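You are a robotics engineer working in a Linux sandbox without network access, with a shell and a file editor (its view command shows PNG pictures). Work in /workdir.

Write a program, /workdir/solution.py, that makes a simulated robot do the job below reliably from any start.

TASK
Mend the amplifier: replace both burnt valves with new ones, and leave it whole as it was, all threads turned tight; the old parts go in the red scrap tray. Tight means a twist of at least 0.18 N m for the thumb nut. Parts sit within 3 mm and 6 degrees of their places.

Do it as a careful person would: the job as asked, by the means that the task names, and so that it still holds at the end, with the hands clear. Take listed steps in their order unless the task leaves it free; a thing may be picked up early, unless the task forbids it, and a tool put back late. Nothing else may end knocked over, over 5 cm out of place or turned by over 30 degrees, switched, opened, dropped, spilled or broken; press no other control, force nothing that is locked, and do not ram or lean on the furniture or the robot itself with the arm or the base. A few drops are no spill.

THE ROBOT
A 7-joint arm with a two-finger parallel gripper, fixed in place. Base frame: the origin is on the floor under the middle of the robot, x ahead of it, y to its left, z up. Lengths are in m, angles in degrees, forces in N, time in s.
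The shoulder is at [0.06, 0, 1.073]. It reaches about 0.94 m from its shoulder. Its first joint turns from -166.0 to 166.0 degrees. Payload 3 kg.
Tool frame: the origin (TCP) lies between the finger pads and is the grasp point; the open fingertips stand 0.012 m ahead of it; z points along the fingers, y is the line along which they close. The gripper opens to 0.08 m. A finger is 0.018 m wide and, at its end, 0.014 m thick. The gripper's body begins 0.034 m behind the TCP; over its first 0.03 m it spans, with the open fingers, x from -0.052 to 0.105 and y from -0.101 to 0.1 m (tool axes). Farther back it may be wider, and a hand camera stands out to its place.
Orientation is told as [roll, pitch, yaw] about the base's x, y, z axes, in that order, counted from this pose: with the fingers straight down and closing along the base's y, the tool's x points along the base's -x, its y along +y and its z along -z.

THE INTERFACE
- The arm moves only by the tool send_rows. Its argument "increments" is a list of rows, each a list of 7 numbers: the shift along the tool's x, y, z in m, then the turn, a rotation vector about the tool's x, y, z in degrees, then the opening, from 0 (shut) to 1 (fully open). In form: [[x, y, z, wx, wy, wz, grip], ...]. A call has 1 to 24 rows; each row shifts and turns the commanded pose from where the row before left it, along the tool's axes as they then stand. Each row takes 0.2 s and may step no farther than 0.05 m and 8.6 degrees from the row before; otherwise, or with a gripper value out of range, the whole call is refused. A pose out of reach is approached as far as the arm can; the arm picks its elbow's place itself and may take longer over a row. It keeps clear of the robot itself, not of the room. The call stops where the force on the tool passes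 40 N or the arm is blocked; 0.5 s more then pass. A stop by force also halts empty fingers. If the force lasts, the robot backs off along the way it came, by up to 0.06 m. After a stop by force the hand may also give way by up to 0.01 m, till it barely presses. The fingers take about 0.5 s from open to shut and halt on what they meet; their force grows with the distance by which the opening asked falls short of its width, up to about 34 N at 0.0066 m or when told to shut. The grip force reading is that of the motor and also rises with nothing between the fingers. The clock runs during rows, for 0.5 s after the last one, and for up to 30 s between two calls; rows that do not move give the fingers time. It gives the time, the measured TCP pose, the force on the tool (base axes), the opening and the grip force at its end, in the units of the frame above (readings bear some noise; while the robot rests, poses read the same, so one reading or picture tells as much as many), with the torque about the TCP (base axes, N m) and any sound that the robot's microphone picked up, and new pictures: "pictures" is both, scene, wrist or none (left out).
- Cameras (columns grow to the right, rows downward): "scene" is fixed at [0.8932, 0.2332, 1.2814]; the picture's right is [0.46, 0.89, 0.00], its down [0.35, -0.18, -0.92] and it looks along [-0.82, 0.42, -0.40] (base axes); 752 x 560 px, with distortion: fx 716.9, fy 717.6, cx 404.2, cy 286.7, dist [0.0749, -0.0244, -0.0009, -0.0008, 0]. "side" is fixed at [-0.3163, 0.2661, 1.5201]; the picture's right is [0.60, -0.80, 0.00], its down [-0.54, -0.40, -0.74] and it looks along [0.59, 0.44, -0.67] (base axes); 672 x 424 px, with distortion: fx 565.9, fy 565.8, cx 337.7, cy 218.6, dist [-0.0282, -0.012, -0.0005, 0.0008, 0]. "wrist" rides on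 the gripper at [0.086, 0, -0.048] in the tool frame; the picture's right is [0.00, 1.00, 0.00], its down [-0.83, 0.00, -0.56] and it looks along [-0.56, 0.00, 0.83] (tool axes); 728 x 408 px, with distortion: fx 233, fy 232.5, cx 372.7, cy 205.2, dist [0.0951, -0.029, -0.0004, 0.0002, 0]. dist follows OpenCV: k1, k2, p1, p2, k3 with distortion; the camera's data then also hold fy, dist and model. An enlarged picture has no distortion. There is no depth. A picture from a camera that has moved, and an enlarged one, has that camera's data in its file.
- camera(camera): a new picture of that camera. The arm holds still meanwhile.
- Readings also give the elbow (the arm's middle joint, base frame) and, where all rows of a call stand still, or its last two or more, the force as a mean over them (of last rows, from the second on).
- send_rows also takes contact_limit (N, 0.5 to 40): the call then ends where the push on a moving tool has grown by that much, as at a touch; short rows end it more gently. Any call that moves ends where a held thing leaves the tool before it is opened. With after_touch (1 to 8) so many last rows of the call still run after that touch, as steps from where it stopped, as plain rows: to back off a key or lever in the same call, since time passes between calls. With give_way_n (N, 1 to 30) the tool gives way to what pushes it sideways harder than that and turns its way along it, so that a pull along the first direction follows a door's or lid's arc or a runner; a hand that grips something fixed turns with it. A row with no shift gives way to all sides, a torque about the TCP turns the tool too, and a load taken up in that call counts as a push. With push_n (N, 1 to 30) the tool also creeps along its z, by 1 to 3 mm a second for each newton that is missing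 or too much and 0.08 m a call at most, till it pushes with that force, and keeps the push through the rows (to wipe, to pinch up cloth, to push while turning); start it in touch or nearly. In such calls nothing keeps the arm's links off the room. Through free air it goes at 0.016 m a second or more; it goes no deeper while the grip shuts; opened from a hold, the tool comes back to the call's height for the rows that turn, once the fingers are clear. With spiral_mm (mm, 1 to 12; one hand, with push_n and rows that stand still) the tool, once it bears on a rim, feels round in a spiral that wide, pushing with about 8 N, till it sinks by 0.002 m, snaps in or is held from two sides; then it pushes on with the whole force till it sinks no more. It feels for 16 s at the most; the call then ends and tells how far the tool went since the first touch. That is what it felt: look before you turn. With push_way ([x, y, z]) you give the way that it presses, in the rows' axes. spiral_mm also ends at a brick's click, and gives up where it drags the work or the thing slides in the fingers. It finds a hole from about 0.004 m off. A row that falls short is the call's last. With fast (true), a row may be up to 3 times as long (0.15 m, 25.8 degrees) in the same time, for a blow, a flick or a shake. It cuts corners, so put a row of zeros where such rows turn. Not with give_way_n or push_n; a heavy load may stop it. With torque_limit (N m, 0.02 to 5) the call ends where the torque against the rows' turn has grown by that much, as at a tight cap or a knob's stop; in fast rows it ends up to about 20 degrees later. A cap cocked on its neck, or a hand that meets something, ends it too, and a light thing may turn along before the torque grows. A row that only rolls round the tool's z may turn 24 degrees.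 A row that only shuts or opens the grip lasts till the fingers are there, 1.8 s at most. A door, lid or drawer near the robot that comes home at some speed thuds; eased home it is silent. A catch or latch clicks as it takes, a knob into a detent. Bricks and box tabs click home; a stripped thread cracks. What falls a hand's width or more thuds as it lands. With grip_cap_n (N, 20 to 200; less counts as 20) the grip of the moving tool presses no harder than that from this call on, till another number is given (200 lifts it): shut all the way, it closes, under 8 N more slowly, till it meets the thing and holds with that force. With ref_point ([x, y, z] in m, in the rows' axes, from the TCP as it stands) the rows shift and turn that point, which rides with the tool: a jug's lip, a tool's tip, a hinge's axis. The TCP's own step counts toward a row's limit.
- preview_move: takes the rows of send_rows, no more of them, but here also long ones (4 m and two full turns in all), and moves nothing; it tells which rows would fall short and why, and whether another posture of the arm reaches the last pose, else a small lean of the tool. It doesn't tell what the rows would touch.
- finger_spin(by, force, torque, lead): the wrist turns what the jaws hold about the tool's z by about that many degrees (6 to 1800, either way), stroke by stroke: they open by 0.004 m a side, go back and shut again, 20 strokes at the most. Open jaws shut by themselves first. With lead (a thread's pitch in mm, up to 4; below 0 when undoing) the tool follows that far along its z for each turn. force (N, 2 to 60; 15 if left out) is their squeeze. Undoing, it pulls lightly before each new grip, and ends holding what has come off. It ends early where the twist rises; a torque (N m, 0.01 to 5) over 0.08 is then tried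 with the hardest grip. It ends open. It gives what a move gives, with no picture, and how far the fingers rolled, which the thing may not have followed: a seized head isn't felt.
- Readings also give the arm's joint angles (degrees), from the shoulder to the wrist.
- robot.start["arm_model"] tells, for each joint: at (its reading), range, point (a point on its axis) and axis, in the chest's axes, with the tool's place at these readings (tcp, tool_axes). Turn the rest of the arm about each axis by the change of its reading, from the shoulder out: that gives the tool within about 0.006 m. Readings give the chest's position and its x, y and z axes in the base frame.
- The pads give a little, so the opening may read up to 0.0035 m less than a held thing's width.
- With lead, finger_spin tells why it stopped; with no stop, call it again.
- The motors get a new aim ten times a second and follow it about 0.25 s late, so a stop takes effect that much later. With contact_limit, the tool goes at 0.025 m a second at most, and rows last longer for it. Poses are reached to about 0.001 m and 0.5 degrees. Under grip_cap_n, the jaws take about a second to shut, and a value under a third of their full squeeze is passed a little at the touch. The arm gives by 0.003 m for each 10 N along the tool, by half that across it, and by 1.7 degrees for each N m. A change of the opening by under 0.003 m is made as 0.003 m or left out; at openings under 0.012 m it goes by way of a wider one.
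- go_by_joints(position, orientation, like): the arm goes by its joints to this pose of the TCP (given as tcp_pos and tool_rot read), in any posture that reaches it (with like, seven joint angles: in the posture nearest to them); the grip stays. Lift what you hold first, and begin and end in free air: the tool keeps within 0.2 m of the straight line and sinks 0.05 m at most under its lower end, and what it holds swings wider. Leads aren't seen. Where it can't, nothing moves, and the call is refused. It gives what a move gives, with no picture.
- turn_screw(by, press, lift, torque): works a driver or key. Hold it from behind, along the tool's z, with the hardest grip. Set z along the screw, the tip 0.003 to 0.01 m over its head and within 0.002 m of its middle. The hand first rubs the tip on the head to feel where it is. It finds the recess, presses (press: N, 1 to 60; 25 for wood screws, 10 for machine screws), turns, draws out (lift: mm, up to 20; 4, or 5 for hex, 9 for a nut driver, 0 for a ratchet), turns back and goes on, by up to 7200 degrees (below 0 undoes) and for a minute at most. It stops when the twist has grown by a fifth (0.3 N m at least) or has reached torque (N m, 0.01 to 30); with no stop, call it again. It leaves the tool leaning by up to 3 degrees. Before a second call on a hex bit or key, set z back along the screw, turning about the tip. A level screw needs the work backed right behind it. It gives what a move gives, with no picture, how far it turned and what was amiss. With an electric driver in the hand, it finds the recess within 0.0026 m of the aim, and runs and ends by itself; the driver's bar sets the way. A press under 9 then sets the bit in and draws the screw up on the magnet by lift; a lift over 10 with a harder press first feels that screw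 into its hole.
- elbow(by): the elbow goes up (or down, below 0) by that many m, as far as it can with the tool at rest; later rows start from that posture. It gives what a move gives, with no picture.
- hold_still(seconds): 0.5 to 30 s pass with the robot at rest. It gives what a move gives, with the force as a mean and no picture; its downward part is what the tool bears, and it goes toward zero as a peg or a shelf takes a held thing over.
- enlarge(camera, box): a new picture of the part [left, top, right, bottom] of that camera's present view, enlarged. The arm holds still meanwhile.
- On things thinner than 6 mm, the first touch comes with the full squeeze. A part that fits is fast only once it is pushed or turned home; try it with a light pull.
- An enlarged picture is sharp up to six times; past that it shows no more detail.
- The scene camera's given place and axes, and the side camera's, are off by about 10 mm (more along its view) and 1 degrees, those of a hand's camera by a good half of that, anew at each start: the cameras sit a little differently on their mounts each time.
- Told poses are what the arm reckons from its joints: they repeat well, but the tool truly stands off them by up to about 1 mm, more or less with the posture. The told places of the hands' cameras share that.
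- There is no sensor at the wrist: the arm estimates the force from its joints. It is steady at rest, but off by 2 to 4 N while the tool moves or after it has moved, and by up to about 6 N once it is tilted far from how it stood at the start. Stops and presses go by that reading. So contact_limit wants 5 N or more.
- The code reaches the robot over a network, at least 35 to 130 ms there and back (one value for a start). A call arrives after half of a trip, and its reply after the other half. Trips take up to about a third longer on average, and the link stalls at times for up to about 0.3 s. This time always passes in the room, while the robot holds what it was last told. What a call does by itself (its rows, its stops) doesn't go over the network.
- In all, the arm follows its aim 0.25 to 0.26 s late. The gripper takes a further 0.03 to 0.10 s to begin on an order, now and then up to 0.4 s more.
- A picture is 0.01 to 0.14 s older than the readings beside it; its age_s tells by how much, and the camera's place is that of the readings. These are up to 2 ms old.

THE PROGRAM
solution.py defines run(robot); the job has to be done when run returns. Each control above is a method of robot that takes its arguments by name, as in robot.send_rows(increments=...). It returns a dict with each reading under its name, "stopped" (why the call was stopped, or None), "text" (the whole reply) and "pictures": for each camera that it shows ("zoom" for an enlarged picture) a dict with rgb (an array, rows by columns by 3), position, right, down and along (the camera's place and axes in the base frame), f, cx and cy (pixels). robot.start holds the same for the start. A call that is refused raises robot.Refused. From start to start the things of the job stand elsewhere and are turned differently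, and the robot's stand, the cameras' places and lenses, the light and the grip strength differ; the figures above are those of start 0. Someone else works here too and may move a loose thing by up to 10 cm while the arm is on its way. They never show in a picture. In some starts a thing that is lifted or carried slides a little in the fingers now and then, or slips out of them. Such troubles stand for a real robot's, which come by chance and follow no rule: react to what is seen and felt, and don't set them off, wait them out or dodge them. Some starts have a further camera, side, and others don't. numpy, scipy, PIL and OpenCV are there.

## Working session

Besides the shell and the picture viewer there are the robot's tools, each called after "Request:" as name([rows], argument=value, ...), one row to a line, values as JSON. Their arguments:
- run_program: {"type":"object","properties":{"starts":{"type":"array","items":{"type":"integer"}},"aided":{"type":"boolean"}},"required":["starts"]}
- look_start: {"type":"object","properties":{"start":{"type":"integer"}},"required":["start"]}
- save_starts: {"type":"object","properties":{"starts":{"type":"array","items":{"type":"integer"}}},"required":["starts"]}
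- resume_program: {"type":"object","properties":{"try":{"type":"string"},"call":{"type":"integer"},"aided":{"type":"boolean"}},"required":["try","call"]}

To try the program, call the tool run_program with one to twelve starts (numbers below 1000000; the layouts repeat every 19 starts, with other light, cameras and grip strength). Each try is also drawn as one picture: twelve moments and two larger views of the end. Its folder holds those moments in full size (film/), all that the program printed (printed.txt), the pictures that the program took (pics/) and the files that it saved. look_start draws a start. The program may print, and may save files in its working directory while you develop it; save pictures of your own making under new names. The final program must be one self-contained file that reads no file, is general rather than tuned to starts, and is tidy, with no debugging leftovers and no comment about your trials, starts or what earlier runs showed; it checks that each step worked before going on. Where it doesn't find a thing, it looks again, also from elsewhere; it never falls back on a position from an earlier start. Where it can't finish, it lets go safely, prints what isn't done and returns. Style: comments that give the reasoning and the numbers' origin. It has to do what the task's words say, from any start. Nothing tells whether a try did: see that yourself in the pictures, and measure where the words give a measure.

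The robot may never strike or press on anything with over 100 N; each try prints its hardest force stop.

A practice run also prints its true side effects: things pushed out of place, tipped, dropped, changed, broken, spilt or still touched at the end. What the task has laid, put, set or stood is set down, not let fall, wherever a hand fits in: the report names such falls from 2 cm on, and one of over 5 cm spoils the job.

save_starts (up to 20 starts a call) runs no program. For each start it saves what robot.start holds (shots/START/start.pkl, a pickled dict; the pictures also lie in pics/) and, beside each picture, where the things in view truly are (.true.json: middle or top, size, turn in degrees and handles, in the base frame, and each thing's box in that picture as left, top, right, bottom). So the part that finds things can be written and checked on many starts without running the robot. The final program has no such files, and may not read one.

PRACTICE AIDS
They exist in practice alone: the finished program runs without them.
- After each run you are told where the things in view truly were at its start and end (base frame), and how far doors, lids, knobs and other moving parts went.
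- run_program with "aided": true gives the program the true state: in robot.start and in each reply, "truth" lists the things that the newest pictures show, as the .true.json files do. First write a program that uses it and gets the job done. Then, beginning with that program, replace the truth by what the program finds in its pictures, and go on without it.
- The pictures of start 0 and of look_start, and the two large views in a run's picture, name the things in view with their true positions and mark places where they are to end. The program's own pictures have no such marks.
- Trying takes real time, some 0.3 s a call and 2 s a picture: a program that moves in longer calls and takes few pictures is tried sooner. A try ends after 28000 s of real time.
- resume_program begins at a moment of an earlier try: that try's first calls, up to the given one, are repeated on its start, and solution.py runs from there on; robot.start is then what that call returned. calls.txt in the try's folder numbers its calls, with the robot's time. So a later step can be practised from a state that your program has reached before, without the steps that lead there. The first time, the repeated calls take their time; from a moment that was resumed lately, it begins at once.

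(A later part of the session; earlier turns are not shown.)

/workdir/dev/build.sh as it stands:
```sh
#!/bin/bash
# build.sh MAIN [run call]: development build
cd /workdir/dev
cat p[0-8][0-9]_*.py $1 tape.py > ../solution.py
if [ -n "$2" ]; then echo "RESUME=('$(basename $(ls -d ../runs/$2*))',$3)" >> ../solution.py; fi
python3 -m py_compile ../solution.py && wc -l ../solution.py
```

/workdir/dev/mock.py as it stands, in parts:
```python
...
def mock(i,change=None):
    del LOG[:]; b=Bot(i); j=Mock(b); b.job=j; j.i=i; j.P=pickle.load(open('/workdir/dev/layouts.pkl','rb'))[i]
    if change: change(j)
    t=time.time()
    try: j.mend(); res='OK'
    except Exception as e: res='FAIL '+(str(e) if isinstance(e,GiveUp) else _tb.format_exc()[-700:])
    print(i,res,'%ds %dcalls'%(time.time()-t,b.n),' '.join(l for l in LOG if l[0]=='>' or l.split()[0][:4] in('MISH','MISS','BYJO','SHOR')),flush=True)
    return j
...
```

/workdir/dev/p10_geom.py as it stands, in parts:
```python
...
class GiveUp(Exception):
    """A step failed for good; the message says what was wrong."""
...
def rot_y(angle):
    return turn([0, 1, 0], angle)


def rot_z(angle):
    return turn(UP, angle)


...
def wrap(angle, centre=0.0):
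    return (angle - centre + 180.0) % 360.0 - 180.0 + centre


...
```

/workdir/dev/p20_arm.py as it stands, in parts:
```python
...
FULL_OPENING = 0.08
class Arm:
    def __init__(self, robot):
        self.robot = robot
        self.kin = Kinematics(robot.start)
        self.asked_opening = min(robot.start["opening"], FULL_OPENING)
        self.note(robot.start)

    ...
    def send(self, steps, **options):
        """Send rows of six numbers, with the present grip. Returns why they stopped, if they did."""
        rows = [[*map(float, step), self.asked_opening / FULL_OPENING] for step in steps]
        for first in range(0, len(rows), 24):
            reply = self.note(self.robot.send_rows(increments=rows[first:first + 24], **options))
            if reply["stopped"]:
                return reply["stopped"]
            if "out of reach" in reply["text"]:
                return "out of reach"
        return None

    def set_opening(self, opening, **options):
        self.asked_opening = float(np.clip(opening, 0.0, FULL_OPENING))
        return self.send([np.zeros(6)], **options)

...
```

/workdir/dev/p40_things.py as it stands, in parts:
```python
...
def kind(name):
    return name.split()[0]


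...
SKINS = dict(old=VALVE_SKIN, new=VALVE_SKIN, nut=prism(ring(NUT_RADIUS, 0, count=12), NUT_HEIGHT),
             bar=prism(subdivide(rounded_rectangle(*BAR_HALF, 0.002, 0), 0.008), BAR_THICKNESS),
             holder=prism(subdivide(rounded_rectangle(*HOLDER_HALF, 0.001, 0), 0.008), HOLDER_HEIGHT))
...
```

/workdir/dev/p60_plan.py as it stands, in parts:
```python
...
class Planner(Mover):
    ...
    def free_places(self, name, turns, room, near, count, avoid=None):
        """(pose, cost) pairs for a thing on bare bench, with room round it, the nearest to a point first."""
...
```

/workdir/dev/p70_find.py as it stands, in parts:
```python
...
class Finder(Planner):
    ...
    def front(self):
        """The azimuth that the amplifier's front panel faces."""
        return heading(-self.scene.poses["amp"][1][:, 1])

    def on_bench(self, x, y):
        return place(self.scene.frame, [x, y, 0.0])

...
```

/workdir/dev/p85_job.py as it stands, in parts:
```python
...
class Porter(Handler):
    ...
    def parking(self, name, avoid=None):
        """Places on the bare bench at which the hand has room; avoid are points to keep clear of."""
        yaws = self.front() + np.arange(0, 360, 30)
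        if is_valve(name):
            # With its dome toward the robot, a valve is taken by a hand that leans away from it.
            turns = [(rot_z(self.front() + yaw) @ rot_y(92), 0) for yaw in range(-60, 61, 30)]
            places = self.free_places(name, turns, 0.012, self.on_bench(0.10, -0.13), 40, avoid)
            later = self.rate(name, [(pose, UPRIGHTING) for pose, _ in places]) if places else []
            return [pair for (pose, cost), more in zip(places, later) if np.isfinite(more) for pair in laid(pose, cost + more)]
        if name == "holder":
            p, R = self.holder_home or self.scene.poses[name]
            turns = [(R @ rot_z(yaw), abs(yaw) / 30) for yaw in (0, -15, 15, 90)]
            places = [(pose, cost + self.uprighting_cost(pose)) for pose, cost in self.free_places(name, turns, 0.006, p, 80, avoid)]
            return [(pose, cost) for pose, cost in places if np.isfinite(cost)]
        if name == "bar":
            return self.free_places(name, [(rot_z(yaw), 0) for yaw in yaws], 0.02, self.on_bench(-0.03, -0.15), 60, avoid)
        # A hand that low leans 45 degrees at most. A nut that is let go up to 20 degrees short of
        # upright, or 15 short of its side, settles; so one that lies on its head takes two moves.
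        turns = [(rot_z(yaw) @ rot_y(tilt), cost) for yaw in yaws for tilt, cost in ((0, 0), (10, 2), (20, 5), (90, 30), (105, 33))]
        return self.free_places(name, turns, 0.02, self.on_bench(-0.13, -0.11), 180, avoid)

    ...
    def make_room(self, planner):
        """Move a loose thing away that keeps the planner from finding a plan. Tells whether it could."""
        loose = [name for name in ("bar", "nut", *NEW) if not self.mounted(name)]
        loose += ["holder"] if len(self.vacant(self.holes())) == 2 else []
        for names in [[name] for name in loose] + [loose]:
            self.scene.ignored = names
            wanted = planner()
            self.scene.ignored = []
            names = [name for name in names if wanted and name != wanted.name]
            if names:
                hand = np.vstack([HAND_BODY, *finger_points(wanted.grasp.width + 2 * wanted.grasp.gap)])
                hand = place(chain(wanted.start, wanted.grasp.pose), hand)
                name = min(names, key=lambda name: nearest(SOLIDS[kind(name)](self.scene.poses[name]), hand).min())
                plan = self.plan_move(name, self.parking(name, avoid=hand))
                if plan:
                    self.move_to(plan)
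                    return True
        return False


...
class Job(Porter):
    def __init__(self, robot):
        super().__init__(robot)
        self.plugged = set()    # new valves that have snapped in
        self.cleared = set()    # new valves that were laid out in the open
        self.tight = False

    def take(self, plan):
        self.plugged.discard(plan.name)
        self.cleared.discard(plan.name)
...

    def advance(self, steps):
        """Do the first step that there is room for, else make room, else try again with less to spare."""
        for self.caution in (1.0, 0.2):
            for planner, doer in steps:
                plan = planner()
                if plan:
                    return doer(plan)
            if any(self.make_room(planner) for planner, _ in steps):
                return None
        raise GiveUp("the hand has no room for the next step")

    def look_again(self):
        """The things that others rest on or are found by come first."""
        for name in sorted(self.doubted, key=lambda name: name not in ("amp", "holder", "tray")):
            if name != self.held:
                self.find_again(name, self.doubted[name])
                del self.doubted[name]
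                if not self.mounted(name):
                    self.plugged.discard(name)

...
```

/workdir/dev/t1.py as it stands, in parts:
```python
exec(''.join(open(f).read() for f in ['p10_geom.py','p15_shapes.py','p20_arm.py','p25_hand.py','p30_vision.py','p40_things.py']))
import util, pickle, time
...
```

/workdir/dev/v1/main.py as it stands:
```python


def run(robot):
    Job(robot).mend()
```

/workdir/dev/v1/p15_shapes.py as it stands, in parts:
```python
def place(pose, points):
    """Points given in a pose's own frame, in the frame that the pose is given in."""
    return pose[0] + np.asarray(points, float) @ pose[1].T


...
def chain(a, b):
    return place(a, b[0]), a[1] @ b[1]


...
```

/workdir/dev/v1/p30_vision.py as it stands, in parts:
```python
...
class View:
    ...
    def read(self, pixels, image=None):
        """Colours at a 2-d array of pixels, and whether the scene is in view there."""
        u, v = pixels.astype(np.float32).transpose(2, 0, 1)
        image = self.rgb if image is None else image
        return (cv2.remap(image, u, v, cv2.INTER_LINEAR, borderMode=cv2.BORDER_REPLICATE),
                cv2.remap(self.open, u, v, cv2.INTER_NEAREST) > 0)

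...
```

View /workdir/pics/a.png

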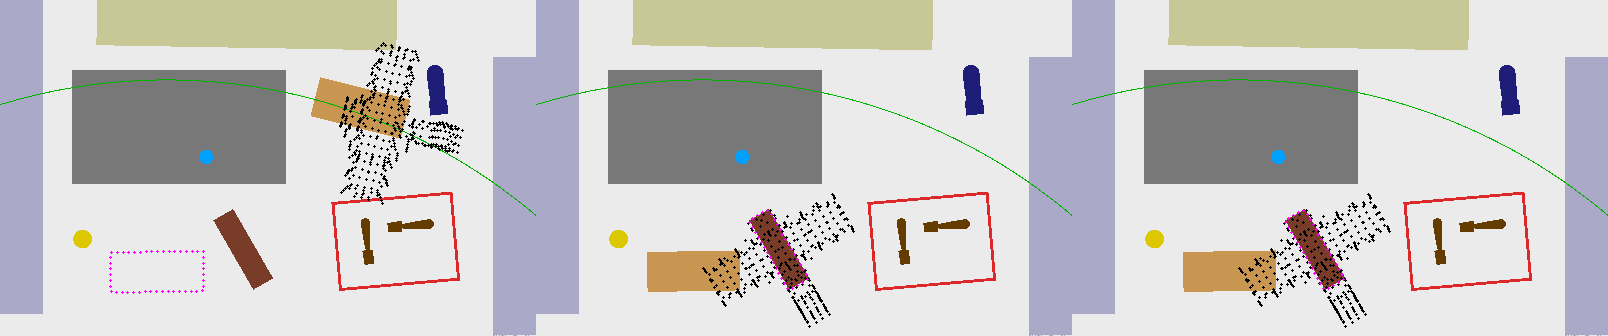

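```bash
cd /workdir/dev; python3 - <<'EOF'
s=open('p85_job.py').read()
s=s.replace('''            turns = [(rot_z(self.front() + yaw) @ rot_y(92), 0) for yaw in range(-60, 61, 30)]
            places = self.free_places(name, turns, 0.012, self.on_bench(0.10, -0.13), 40, avoid)
''','''            turns = [(rot_z(yaw) @ rot_y(92), abs(wrap(yaw - self.front())) / 90) for yaw in yaws]
            places = self.free_places(name, turns, 0.012, self.on_bench(0.10, -0.13), 96, avoid)
''')
s=s.replace("0.02, self.on_bench(-0.03, -0.15), 60, avoid)","0.012, self.on_bench(-0.14, -0.14), 60, avoid)")
s=s.replace("0.02, self.on_bench(-0.13, -0.11), 180, avoid)","0.02, self.on_bench(-0.05, -0.115), 180, avoid)")
s=s.replace('''                hand = place(chain(wanted.start, wanted.grasp.pose), hand)
''','''                hand = np.vstack([place(wanted.grasp.pose, hand), SKINS[kind(wanted.name)]])
                hand = np.vstack([place(wanted.start, hand), place(wanted.goal, hand)])
''')
a=s.index('    def advance(self'); b=s.index('    def look_again')
s=s[:a]+'''    def advance(self, steps):
        """Do the first step that there is room for, if need be with less to spare; else make room.

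        A finger that then grazes something only stops the hand, but twice is enough of that.
        """
        for self.caution in (1.0, 0.3) if len(self.failed) < self.patience else (1.0,):
            for planner, doer in steps:
                if plan := planner():
                    return doer(plan)
        self.patience = len(self.failed) + 2
        for self.caution in (1.0, 0.3):
            if any(self.make_room(planner) for planner, _ in steps):
                return None
        if len(self.failed) < 2:
            raise GiveUp("the hand has no room for the next step")
        self.failed.clear()
        self.patience = 2

'''+s[b:]
s=s.replace('''        self.tight = False

    def take''','''        self.tight = False
        self.patience = 2       # the number of failed tries from which on room is made rather than risked

    def take''')
open('p85_job.py','w').write(s)
EOF
timeout 575 ./mk mock.py 0 1 2 3 4 5 6 7 8 9 10 11 12 13 14 15 16 17 18 | sort -n | sed -e 's/>nut c. L0 >bar c. L0 >old0/old0/' -e 's/>bar c. L0 >nut c. L0//'
```

```text
           ^^^^^^^^^^^^^^^^^^^^^^^^^^^^^^^^^^^^^^^^^^^^^^^^^^^^^^^^^^^^^^^^^^^^^^^^^^
           ^^^^^^^^^^^^^^^^^^^^^^^^^^^^^^^^^^^^^^^^^^^^^^^^^^^^^^^^^^^^^^^^^^^^^^^^^^
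           ^^^^^^^^^^^^^^^^^^^^^^^^^^^^^^^^^^^^^^^^^^^^^^^^^^^^^^^^^^^^^^^^^^^^^^^^^^
           ^^^^^^^^^^^^^^^^^^^^^^^^^^^^^^^^^^^^^^^^^^^^^^^^^^^^^^^^^^^^^^^^^^^^^^^^^^
           ^^^^^^^^^^^^^^^^^^^^^^^^^^^^^^^^^^^^^^^^^^^^^^^^^^^^^^^^^^^^^^^^^^^^^^^^^^
           ^^^^^^^^^^^^^^^^^^^^^^^^^^^^^^^^^^^^^^^^^^^^^^^^^^^^^^^^^^^^^^^^^^^^^^^^^^
           ^^^^^^^^^^^^^^^^^^^^^^^^^^^^^^^^^^^^^^^^^^^^^^^^^^^^^^^^^^^^^^^^^^^^^^^^^^
    assert np.linalg.norm(r[:3])<=0.05 and np.linalg.norm(r[3:6])<=8.6 and 0<=r[6]<=1,r
    assert np.linalg.norm(r[:3])<=0.05 and np.linalg.norm(r[3:6])<=8.6 and 0<=r[6]<=1,r
    assert np.linalg.norm(r[:3])<=0.05 and np.linalg.norm(r[3:6])<=8.6 and 0<=r[6]<=1,r
    assert np.linalg.norm(r[:3])<=0.05 and np.linalg.norm(r[3:6])<=8.6 and 0<=r[6]<=1,r
    assert np.linalg.norm(r[:3])<=0.05 and np.linalg.norm(r[3:6])<=8.6 and 0<=r[6]<=1,r
    assert np.linalg.norm(r[:3])<=0.05 and np.linalg.norm(r[3:6])<=8.6 and 0<=r[6]<=1,r
    assert np.linalg.norm(r[:3])<=0.05 and np.linalg.norm(r[3:6])<=8.6 and 0<=r[6]<=1,r
    super().grip(plan)
    super().grip(plan)
    super().grip(plan)
    super().grip(plan)
    super().grip(plan)
    super().grip(plan)
    super().grip(plan)
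    ~~~~~~~~~~~~^^^^^^
    ~~~~~~~~~~~~^^^^^^
    ~~~~~~~~~~~~^^^^^^
    ~~~~~~~~~~~~^^^^^^
    ~~~~~~~~~~~~^^^^^^
    ~~~~~~~~~~~~^^^^^^
    ~~~~~~~~~~~~^^^^^^
  File "/workdir/dev/mock.py", line 18, in send_rows
  File "/workdir/dev/mock.py", line 18, in send_rows
  File "/workdir/dev/mock.py", line 18, in send_rows
  File "/workdir/dev/mock.py", line 18, in send_rows
  File "/workdir/dev/mock.py", line 18, in send_rows
  File "/workdir/dev/mock.py", line 18, in send_rows
  File "/workdir/dev/mock.py", line 18, in send_rows
  File "/workdir/dev/mock.py", line 62, in grip
  File "/workdir/dev/mock.py", line 62, in grip
  File "/workdir/dev/mock.py", line 62, in grip
  File "/workdir/dev/mock.py", line 62, in grip
  File "/workdir/dev/mock.py", line 62, in grip
  File "/workdir/dev/mock.py", line 62, in grip
  File "/workdir/dev/mock.py", line 62, in grip
  File "<string>", line 1056, in travel
  File "<string>", line 1056, in travel
  File "<string>", line 1056, in travel
  File "<string>", line 1056, in travel
  File "<string>", line 1056, in travel
  File "<string>", line 1056, in travel
  File "<string>", line 1056, in travel
  File "<string>", line 1734, in grip
  File "<string>", line 1734, in grip
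  File "<string>", line 1734, in grip
  File "<string>", line 1734, in grip
  File "<string>", line 1734, in grip
  File "<string>", line 1734, in grip
  File "<string>", line 1734, in grip
  File "<string>", line 1754, in take
  File "<string>", line 1754, in take
  File "<string>", line 1754, in take
  File "<string>", line 1754, in take
  File "<string>", line 1754, in take
  File "<string>", line 1754, in take
  File "<string>", line 1754, in take
  File "<string>", line 1977, in take
  File "<string>", line 1977, in take
  File "<string>", line 259, in send
  File "<string>", line 259, in send
  File "<string>", line 259, in send
  File "<string>", line 259, in send
  File "<string>", line 259, in send
  File "<string>", line 259, in send
  File "<string>", line 259, in send
  File "<string>", line 291, in go
  File "<string>", line 291, in go
  File "<string>", line 291, in go
  File "<string>", line 291, in go
  File "<string>", line 291, in go
  File "<string>", line 291, in go
  File "<string>", line 291, in go
0 OK 25s 178calls old0 c2 L39 >old1 c3 L39 >new0 c6 L1 end (105,-145) >new0 c2 L21 >new0 c2 L9 >new1 c12 L32 end ! (104,-130) >new1 c2 L21 >new1 c2 L9 
AssertionError: [-0.003299315375671633, -1.817230117131142e-18, -0.018711347307231754, 0.0, 0.0, 0.0, np.float64(1.0000000000000002)]
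AssertionError: [-0.003299315375671633, 2.3146629892049177e-18, -0.018711347307231754, 0.0, 0.0, 0.0, np.float64(1.0000000000000002)]
AssertionError: [-0.012173183748599447, -0.015473310018404013, 0.013631932380333556, -0.22796357654609758, 0.10296224841332119, -6.574234412093098, np.float64(1.0000000000000002)]
AssertionError: [0.0021743733102073644, -0.01172178921328837, 0.012103166549241373, -0.014667031493258422, -0.22188435980992532, 7.202123687122049, np.float64(1.0000000000000002)]
AssertionError: [0.004281544595672701, -0.0013593041251437775, 0.005282680036215681, 0.09432225698685869, -0.013616917950874413, 7.1602519521401415, np.float64(1.0000000000000002)]
AssertionError: [0.016127482569375858, -0.015395649251891966, -0.00022052489384821213, 0.16407436600739703, 0.9468250799845221, 5.923137814303785, np.float64(1.0000000000000002)]
AssertionError: [0.016593080379726118, -0.014971117610919567, -6.415094869558397e-05, 0.19073915665755573, 1.019309532800337, 5.95070070228137, np.float64(1.0000000000000002)]
1 OK 66s 212calls old0 c2 L39 >old1 c3 L39 >new1 c1 L1 (105,-130) >new1 c2 L21 >new1 c2 L9 >holder c13 L7 ! (-14,-129) >holder c5 L0 (255,5) >new0 c15 L30 ! (120,-130) >new0 c3 L21 >new0 c2 L9  >holder c3 L0 (253,51)
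2 FAIL 7, in take
3 OK 25s 179calls old0 c3 L29 >old1 c4 L29 >new1 c5 L1 (105,-130) >new1 c2 L21 >new1 c2 L9 >new0 c7 L17 end (105,-130) >new0 c2 L21 >new0 c2 L9 
4 OK 24s 176calls old0 c2 L39 >old1 c2 L39 >new0 c9 L12 (120,-100) >new0 c4 L22 >new0 c2 L9 >new1 c9 L17 end (90,-100) >new1 c3 L21 >new1 c2 L9 
5 FAIL e 1934, in move_to
6 FAIL  1977, in take
 7s 52calls old0 c2 L39 >old1 c2 L39 >new1 c5 L1 end (90,-145)
7 OK 12s 130calls old0 c4 L39 >old1 c2 L39 >new1 c2 L9 >new0 c7 L11 >new0 c2 L9 
 8s 52calls old0 c2 L39 >old1 c3 L39 >new0 c5 L1 end (105,-145)
8 OK 28s 174calls old0 c2 L39 >old1 c3 L39 >new0 c1 L1 (105,-130) >new0 c3 L21 >new0 c2 L9 >new1 c4 L12 (105,-130) >new1 c3 L21 >new1 c2 L9 
 9s 52calls old0 c2 L39 >old1 c3 L39 >new1 c7 L1 end (90,-130)
9 OK 23s 177calls old0 c4 L39 >old1 c3 L39 >new1 c3 L11 (74,-130) >new1 c2 L21 >new1 c2 L9 >new0 c6 L1 end (74,-130) >new0 c2 L21 >new0 c2 L9 
10 OK 27s 175calls old0 c4 L29 >old1 c4 L29 >new1 c2 L1 (90,-130) >new1 c2 L21 >new1 c2 L9 >new0 c7 L10 end (90,-130) >new0 c2 L21 >new0 c2 L9 
11 OK 21s 162calls old0 c4 L39 >old1 c3 L39 >new0 c6 L22 >new0 c2 L9 >new1 c2 L22 (75,-130) >new1 c3 L21 >new1 c2 L9 
12 FAIL 7, in take
13 FAIL e 1934, in move_to
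14 FAIL , in take
 15s 93calls old0 c4 L39 >old1 c3 L39 >new0 c3 L1 (90,-115) >new0 c3 L21 >new0 c2 L9 >new1 c6 L1 end (74,-130)
15 OK 35s 198calls old0 c4 L29 >old1 c3 L39 >new1 c6 L8 end (105,-145) >new1 c3 L21 >new1 c2 L9 >holder c6 L14 (345,5) >new0 c4 L12 (105,-145) >new0 c3 L21 >new0 c2 L9  >holder c0 L0 (237,22)
16 FAIL 77, in take
17 OK 24s 176calls old0 c4 L39 MISS4 >old1 c2 L39 >new0 c7 L8 end (105,-144) >new0 c4 L21 >new0 c2 L9 >new1 c7 L1 end (105,-144) >new1 c4 L21 MISS2 >new1 c3 L9 
18 OK 17s 161calls old0 c2 L39 >old1 c4 L39 >new1 c2 L21 >new1 c2 L19 >new0 c8 L21 end (105,-130) >new0 c2 L21 >new0 c3 L19 
 19s 94calls old0 c4 L39 >old1 c2 L39 >new1 c3 L1 (90,-130) >new1 c3 L21 >new1 c2 L9 >new0 c5 L1 end (105,-145)
 20s 93calls old0 c3 L29 >old1 c4 L29 >new1 c2 L1 (105,-130) >new1 c3 L21 >new1 c2 L9 >new0 c5 L1 end (105,-145)
 22s 94calls old0 c4 L39 >old1 c3 L39 >new1 c6 L1 end (75,-144) MISS3 >new1 c3 L21 MISS6 >new1 c2 L9 >new0 c7 L10 end (75,-144)
```

```bash
cd /workdir/dev; python3 - <<'EOF'
s=open('p20_arm.py').read()
s=s.replace("rows = [[*map(float, step), self.asked_opening / FULL_OPENING] for step in steps]","rows = [[*map(float, step), float(np.clip(self.asked_opening / FULL_OPENING, 0, 1))] for step in steps]")
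s=s.replace("self.asked_opening = float(np.clip(opening, 0.0, FULL_OPENING))","self.asked_opening = opening")
s=s.replace('self.asked_opening = min(robot.start["opening"], FULL_OPENING)','self.asked_opening = robot.start["opening"]')
open('p20_arm.py','w').write(s)
s=open('mock.py').read().replace("_tb.format_exc()[-700:]","' / '.join(l.strip() for l in _tb.format_exc().split('\\n')[-6:] if '^' not in l)"); open('mock.py','w').write(s)
EOF
timeout 575 ./mk mock.py 2 5 6 12 13 14 16 | sort -n | sed -e 's/>nut c. L0 >bar c. L0 >old0/old0/' -e 's/>bar c. L0 >nut c. L0//'; ./build.sh main.py
```

```text
2 OK 27s 175calls old0 c2 L39 >old1 c3 L39 >new1 c7 L1 end (90,-130) >new1 c3 L21 >new1 c2 L9 >new0 c10 L28 ! (105,-145) >new0 c3 L21 >new0 c5 L9 
5 OK 23s 175calls old0 c4 L39 >old1 c3 L39 >new0 c3 L1 (90,-115) >new0 c3 L21 >new0 c2 L9 >new1 c6 L1 end (74,-130) >new1 c3 L21 >new1 c2 L9 
6 OK 26s 175calls old0 c4 L39 >old1 c2 L39 >new1 c3 L1 (90,-130) >new1 c3 L21 >new1 c2 L9 >new0 c5 L1 end (105,-145) >new0 c3 L21 MISS1 >new0 c2 L9 
12 OK 43s 199calls old0 c2 L39 >old1 c2 L39 >new1 c5 L1 end (90,-145) >new1 c3 L21 >new1 c2 L9 >holder c5 L0 ! (270,5) >new0 c9 L8 end ! (90,-145) >new0 c3 L21 >new0 c2 L9  >holder c1 L0 (275,51)
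13 OK 32s 176calls old0 c4 L39 >old1 c3 L39 >new1 c6 L1 end (75,-144) MISS3 >new1 c3 L21 MISS6 >new1 c2 L9 >new0 c7 L10 end (75,-144) MISS3 >new0 c3 L21 MISS6 >new0 c2 L9 
14 OK 23s 176calls old0 c2 L39 >old1 c3 L39 >new0 c5 L1 end (105,-145) >new0 c3 L21 >new0 c2 L9 >new1 c7 L23 end (105,-130) >new1 c3 L21 >new1 c2 L9 
16 OK 28s 173calls old0 c3 L29 >old1 c4 L29 >new1 c2 L1 (105,-130) >new1 c3 L21 >new1 c2 L9 >new0 c5 L1 end (105,-145) >new0 c2 L21 >new0 c2 L9 
2283 ../solution.py
```

Request:
run_program(starts=[57,58,59,60,69,72], aided=true)

```text
start 57: the program ran to its end; ended at 882 s after 333 calls; force stops 0; side effects: none; picture: runs/023_start57/film.png
truly, at the start (base frame, m): retainer bar middle [0.06, 0.685, 0.874], turned 0.0 degrees; power valve middle [0.316, 0.687, 0.755], turned 76.0 degrees; power valve middle [0.37, 0.802, 0.755], turned 82.0 degrees; thumb nut middle [0.06, 0.685, 0.885], turned 0.0 degrees; burnt valve middle [0.022, 0.685, 0.829], turned 0.0 degrees; burnt valve middle [0.098, 0.685, 0.829], turned 0.0 degrees; red scrap tray top [0.327, 0.574, 0.744], turned 173.0 degrees; scrap tray middle [0.327, 0.574, 0.756], turned -7.0 degrees
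truly, at the end (base frame, m): retainer bar middle [0.06, 0.685, 0.874], turned 0.0 degrees; power valve middle [0.098, 0.685, 0.829], turned 0.0 degrees; power valve middle [0.022, 0.685, 0.829], turned -1.0 degrees; thumb nut middle [0.06, 0.685, 0.885], turned -46.0 degrees; burnt valve middle [0.364, 0.569, 0.759], turned -6.0 degrees; burnt valve middle [0.303, 0.558, 0.76], turned 84.0 degrees; red scrap tray top [0.327, 0.574, 0.744], turned 173.0 degrees; scrap tray middle [0.327, 0.574, 0.756], turned -7.0 degrees; valve holder middle [0.335, 0.737, 0.752], turned 0.0 degrees; switch washer middle [0.504, 0.536, 0.756], turned 0.0 degrees; small pickup ring middle [0.55, 0.587, 0.757], turned 90.0 degrees; switch nut middle [0.556, 0.536, 0.758], turned 0.0 degrees; large pickup ring middle [0.55, 0.655, 0.757], turned 90.0 degrees; parts board middle [0.55, 0.667, 0.749], turned 0.0 degrees; amplifier chassis middle [0.06, 0.72, 0.815], turned 0.0 degrees; bridge pickup middle [0.55, 0.725, 0.761], turned 90.0 degrees
The amplifier is mended.

start 58: the program ran to its end; ended at 742 s after 309 calls; force stops 0; side effects: amp valve1 on the floor; picture: runs/023_start58/film.png
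truly, at the start (base frame, m): retainer bar middle [0.562, 0.477, 0.874], turned -45.0 degrees; power valve middle [0.88, 0.284, 0.755], turned 129.0 degrees; power valve middle [0.796, 0.255, 0.755], turned 36.0 degrees; thumb nut middle [0.562, 0.477, 0.885], turned -45.0 degrees; burnt valve middle [0.535, 0.504, 0.829], turned -45.0 degrees; burnt valve middle [0.589, 0.45, 0.829], turned -45.0 degrees; red scrap tray top [0.693, 0.179, 0.744], turned 140.0 degrees
truly, at the end (base frame, m): retainer bar middle [0.439, 0.354, 0.744], turned 165.0 degrees; power valve middle [0.88, 0.284, 0.755], turned 129.0 degrees; power valve middle [-0.264, 0.294, 0.016], turned 66.0 degrees; thumb nut middle [0.47, 0.407, 0.747], turned -167.0 degrees; burnt valve middle [0.665, 0.207, 0.76], turned -42.0 degrees; burnt valve middle [0.728, 0.155, 0.76], turned -38.0 degrees; red scrap tray top [0.693, 0.179, 0.744], turned 140.0 degrees; leaflet middle [0.789, 0.569, 0.882], turned -46.0 degrees; valve holder middle [0.79, 0.346, 0.752], turned -59.0 degrees; amplifier chassis middle [0.586, 0.502, 0.815], turned -45.0 degrees; scrap tray middle [0.693, 0.179, 0.756], turned -40.0 degrees; neck pickup middle [0.982, 0.204, 0.761], turned 45.0 degrees; bridge pickup middle [0.937, 0.159, 0.761], turned 45.0 degrees; large pickup ring middle [0.887, 0.11, 0.757], turned 45.0 degrees; parts board middle [0.896, 0.118, 0.749], turned -45.0 degrees; switch washer middle [0.771, 0.058, 0.756], turned -45.0 degrees
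bar: new 1 met something on its way down
tray: new 1 met something on its way down
nut: new 1 met something on its way down
bar: new 1 met something on its way down
nut: new 1 met something on its way down
new 1: it slipped out of the fingers
Giving up: the hand has no room for the next step.
Not done: new 0 is not plugged in; new 1 is not plugged in; the bar is not on; the nut is not known to be tight

start 59: the program ran to its end; ended at 953 s after 361 calls; force stops 0; side effects: none; picture: runs/023_start59/film.png
truly, at the start (base frame, m): retainer bar middle [0.785, 0.09, 0.874], turned -90.0 degrees; power valve middle [0.881, -0.281, 0.755], turned 75.0 degrees; power valve middle [0.786, -0.24, 0.755], turned -9.0 degrees; thumb nut middle [0.785, 0.09, 0.885], turned -90.0 degrees; burnt valve middle [0.785, 0.128, 0.829], turned -90.0 degrees; burnt valve middle [0.785, 0.052, 0.829], turned -90.0 degrees; red scrap tray top [0.683, -0.224, 0.744], turned 94.0 degrees; switch washer middle [0.636, -0.354, 0.756], turned -90.0 degrees; scrap tray middle [0.683, -0.224, 0.756], turned -86.0 degrees
truly, at the end (base frame, m): retainer bar middle [0.785, 0.091, 0.874], turned -89.0 degrees; power valve middle [0.785, 0.128, 0.829], turned -90.0 degrees; power valve middle [0.785, 0.052, 0.829], turned -90.0 degrees; thumb nut middle [0.785, 0.09, 0.885], turned -129.0 degrees; burnt valve middle [0.682, -0.182, 0.76], turned -88.0 degrees; burnt valve middle [0.703, -0.241, 0.76], turned 6.0 degrees; red scrap tray top [0.683, -0.224, 0.744], turned 94.0 degrees; scrap tray middle [0.683, -0.224, 0.756], turned -86.0 degrees; switch washer middle [0.636, -0.354, 0.756], turned -90.0 degrees; valve holder middle [0.839, -0.197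, 0.752], turned -89.0 degrees; small pickup ring middle [0.687, -0.4, 0.757], turned 0.0 degrees; switch nut middle [0.636, -0.406, 0.758], turned -90.0 degrees; large pickup ring middle [0.755, -0.4, 0.757], turned 0.0 degrees; parts board middle [0.767, -0.4, 0.749], turned -90.0 degrees; switch tip middle [0.636, -0.45, 0.756], turned -90.0 degrees; bridge pickup middle [0.825, -0.4, 0.761], turned 0.0 degrees
The amplifier is mended.

start 60: the program ran to its end; ended at 811 s after 304 calls; force stops 0; side effects: none; picture: runs/023_start60/film.png
truly, at the start (base frame, m): retainer bar middle [0.456, 0.442, 0.874], turned -45.0 degrees; power valve middle [0.66, 0.26, 0.756], turned 34.0 degrees; power valve middle [0.758, 0.252, 0.755], turned 114.0 degrees; thumb nut middle [0.456, 0.442, 0.885], turned -45.0 degrees; burnt valve middle [0.429, 0.469, 0.829], turned -45.0 degrees; burnt valve middle [0.483, 0.415, 0.829], turned -45.0 degrees; red scrap tray top [0.571, 0.171, 0.744], turned 119.0 degrees; scrap tray middle [0.571, 0.171, 0.756], turned -61.0 degrees
truly, at the end (base frame, m): retainer bar middle [0.456, 0.441, 0.874], turned -44.0 degrees; power valve middle [0.429, 0.468, 0.829], turned -45.0 degrees; power valve middle [0.483, 0.415, 0.829], turned -43.0 degrees; thumb nut middle [0.456, 0.442, 0.885], turned -84.0 degrees; burnt valve middle [0.545, 0.177, 0.76], turned -131.0 degrees; burnt valve middle [0.577, 0.128, 0.76], turned -53.0 degrees; red scrap tray top [0.551, 0.15, 0.744], turned 130.0 degrees; scrap tray middle [0.551, 0.15, 0.756], turned -50.0 degrees; switch washer middle [0.665, 0.023, 0.756], turned -45.0 degrees; valve holder middle [0.682, 0.302, 0.752], turned -41.0 degrees; small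 pickup ring middle [0.733, 0.026, 0.757], turned 45.0 degrees; switch nut middle [0.701, -0.014, 0.758], turned -45.0 degrees; large pickup ring middle [0.781, 0.074, 0.757], turned 45.0 degrees; parts board middle [0.79, 0.083, 0.749], turned -45.0 degrees; switch tip middle [0.733, -0.045, 0.756], turned -45.0 degrees; bridge pickup middle [0.831, 0.124, 0.761], turned 45.0 degrees
new 1: the jaws did not shut to its width
The amplifier is mended.

start 69: the program ran to its end; ended at 1514 s after 546 calls; force stops 38, the hardest at 40 N; side effects: amp holder was pushed out of place; picture: runs/023_start69/film.png
truly, at the start (base frame, m): retainer bar middle [0.492, 0.407, 0.874], turned -45.0 degrees; power valve middle [0.742, 0.295, 0.755], turned -146.0 degrees; power valve middle [0.762, 0.17, 0.756], turned 77.0 degrees; thumb nut middle [0.491, 0.407, 0.885], turned -45.0 degrees; burnt valve middle [0.465, 0.433, 0.829], turned -45.0 degrees; burnt valve middle [0.518, 0.38, 0.829], turned -45.0 degrees; red scrap tray top [0.608, 0.115, 0.744], turned 142.0 degrees
truly, at the end (base frame, m): retainer bar middle [0.293, 0.4, 0.744], turned -135.0 degrees; power valve middle [0.742, 0.295, 0.755], turned -146.0 degrees; power valve middle [0.464, 0.433, 0.829], turned -45.0 degrees; thumb nut middle [0.379, 0.358, 0.747], turned -158.0 degrees; burnt valve middle [0.578, 0.14, 0.76], turned -40.0 degrees; burnt valve middle [0.64, 0.116, 0.76], turned -126.0 degrees; red scrap tray top [0.608, 0.115, 0.744], turned 142.0 degrees; leaflet middle [0.764, 0.47, 0.882], turned -45.0 degrees; valve holder middle [0.708, 0.197, 0.752], turned 135.0 degrees; scrap tray middle [0.608, 0.115, 0.756], turned -38.0 degrees; neck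 pickup middle [0.912, 0.134, 0.761], turned 45.0 degrees; amplifier chassis middle [0.516, 0.431, 0.815], turned -45.0 degrees; bridge pickup middle [0.866, 0.088, 0.761], turned 45.0 degrees; large pickup ring middle [0.817, 0.039, 0.757], turned 45.0 degrees; parts board middle [0.825, 0.047, 0.749], turned -45.0 degrees; small pickup ring middle [0.769, -0.009, 0.757], turned 45.0 degrees
ng on its way down
new 1: a finger met something on its way down
new 1: a finger met something on its way down
new 1: a finger met something on its way down
new 1: a finger met something on its way down
new 1: a finger met something on its way down
new 1: a finger met something on its way down
new 1: a finger met something on its way down
new 1: a finger met something on its way down
new 1: a finger met something on its way down
card: the arm bumped into something there
card: the arm bumped into something there
card: the arm bumped into something there
card: the arm bumped into something there
card: the arm bumped into something there
card: the arm bumped into something there
card: the arm bumped into something there
card: the arm bumped into something there
card: the arm bumped into something there
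card: the arm bumped into something there
card: the arm bumped into something there
card: the arm bumped into something there
card: the arm bumped into something there
card: the arm bumped into something there
card: the arm bumped into something there
card: the arm bumped into something there
card: the arm bumped into something there
card: the arm bumped into something there
card: the arm bumped into something there
card: the arm bumped into something there
card: the arm bumped into something there
card: the arm bumped into something there
card: the arm bumped into something there
card: the arm bumped into something there
card: the arm bumped into something there
card: the arm bumped into something there
card: the arm bumped into something there
card: the arm bumped into something there
card: the arm bumped into something there
card: the arm bumped into something there
card: the arm bumped into something there
card: the arm bumped into something there
card: the arm bumped into something there
card: the arm bumped into something there
Giving up: too many steps went wrong.
ption occurred:

Traceback (most recent call last):
  File "solution.py", line 2281, in run
    try: _run(TAPE)
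         ~~~~^^^^^^
  File "solution.py", line 2233, in run
    print("Not done: " + "; ".join(job.left_undone()))
                                   ~~~~~~~~~~~~~~~^^
  File "solution.py", line 2216, in left_undone
    + ["the holder is not back in its place"] * ("holder" in self.scene.poses and self.holder_away()))
      ~~~~~~~~~~~~~~~~~~~~~~~~~~~~~~~~~~~~~~~~^~~~~~~~~~~~~~~~~~~~~~~~~~~~~~~~~~~~~~~~~~~~~~~~~~~~~~~
TypeError: can't multiply sequence by non-int of type 'numpy.bool'

start 72: the program ran to its end; ended at 1093 s after 353 calls; force stops 0; side effects: none; picture: runs/023_start72/film.png
truly, at the start (base frame, m): retainer bar middle [0.173, 0.725, 0.874], turned -45.0 degrees; power valve middle [0.393, 0.609, 0.755], turned -140.0 degrees; power valve middle [0.438, 0.546, 0.756], turned 125.0 degrees; thumb nut middle [0.173, 0.725, 0.885], turned -45.0 degrees; burnt valve middle [0.146, 0.752, 0.829], turned -45.0 degrees; burnt valve middle [0.2, 0.698, 0.829], turned -45.0 degrees; red scrap tray top [0.278, 0.45, 0.744], turned 134.0 degrees; scrap tray middle [0.278, 0.45, 0.756], turned -46.0 degrees
truly, at the end (base frame, m): retainer bar middle [0.174, 0.724, 0.874], turned -44.0 degrees; power valve middle [0.146, 0.751, 0.829], turned -44.0 degrees; power valve middle [0.2, 0.697, 0.829], turned -45.0 degrees; thumb nut middle [0.173, 0.724, 0.885], turned -10.0 degrees; burnt valve middle [0.251, 0.453, 0.76], turned -139.0 degrees; burnt valve middle [0.308, 0.424, 0.76], turned -44.0 degrees; red scrap tray top [0.278, 0.45, 0.744], turned 134.0 degrees; scrap tray middle [0.278, 0.45, 0.756], turned -46.0 degrees; valve holder middle [0.359, 0.572, 0.752], turned -43.0 degrees; switch washer middle [0.382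, 0.305, 0.756], turned -45.0 degrees; small pickup ring middle [0.45, 0.309, 0.757], turned 45.0 degrees; switch nut middle [0.419, 0.269, 0.758], turned -45.0 degrees; large pickup ring middle [0.499, 0.357, 0.757], turned 45.0 degrees; parts board middle [0.507, 0.366, 0.749], turned -45.0 degrees; bridge pickup middle [0.548, 0.407, 0.761], turned 45.0 degrees; switch tip middle [0.45, 0.238, 0.756], turned -45.0 degrees
nut: it has not come off
nut: it does not seem to be where it was
The amplifier is mended.
```

```bash
cd /workdir/dev; ls; wc -l p*.py; cp -r /workdir/dev /tmp/dev_backup_$(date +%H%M) 2>/dev/null; mkdir -p v2; cp p*.py tape.py main.py v2/; ls /workdir/runs | tail -8
```

```text
base0.py
build.sh
dbg.py
e1.py
e10.py
e2.py
e3.py
e4.py
e5.py
e6.py
e7.py
e8.py
e9.py
layouts.pkl
lg
lib.py
logpics.py
main.py
mk
mk19.py
mock.py
moved.py
offline.py
p10_geom.py
p15_shapes.py
p20_arm.py
p25_hand.py
p30_vision.py
p40_things.py
p50_motion.py
p60_plan.py
p70_find.py
p80_handle.py
p85_job.py
pv
slips.py
t1.py
t10.py
t11.py
t12.py
t13.py
t14.py
t15.py
t16.py
t17.py
t18.py
t19.py
t2.py
t20.py
t21.py
t22.py
t23.py
t24.py
t25.py
t26.py
t27.py
t3.py
t30.py
t31.py
t32.py
t33.py
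t4.py
t5.py
t6.py
t7.py
t8.py
t9.py
tape.py
tq.py
util.py
v1
    95 p10_geom.py
    76 p15_shapes.py
   130 p20_arm.py
    41 p25_hand.py
   259 p30_vision.py
   340 p40_things.py
   252 p50_motion.py
   159 p60_plan.py
   330 p70_find.py
   142 p80_handle.py
   409 p85_job.py
  2233 total
022_start47
022_start48
023_start57
023_start58
023_start59
023_start60
023_start69
023_start72
```

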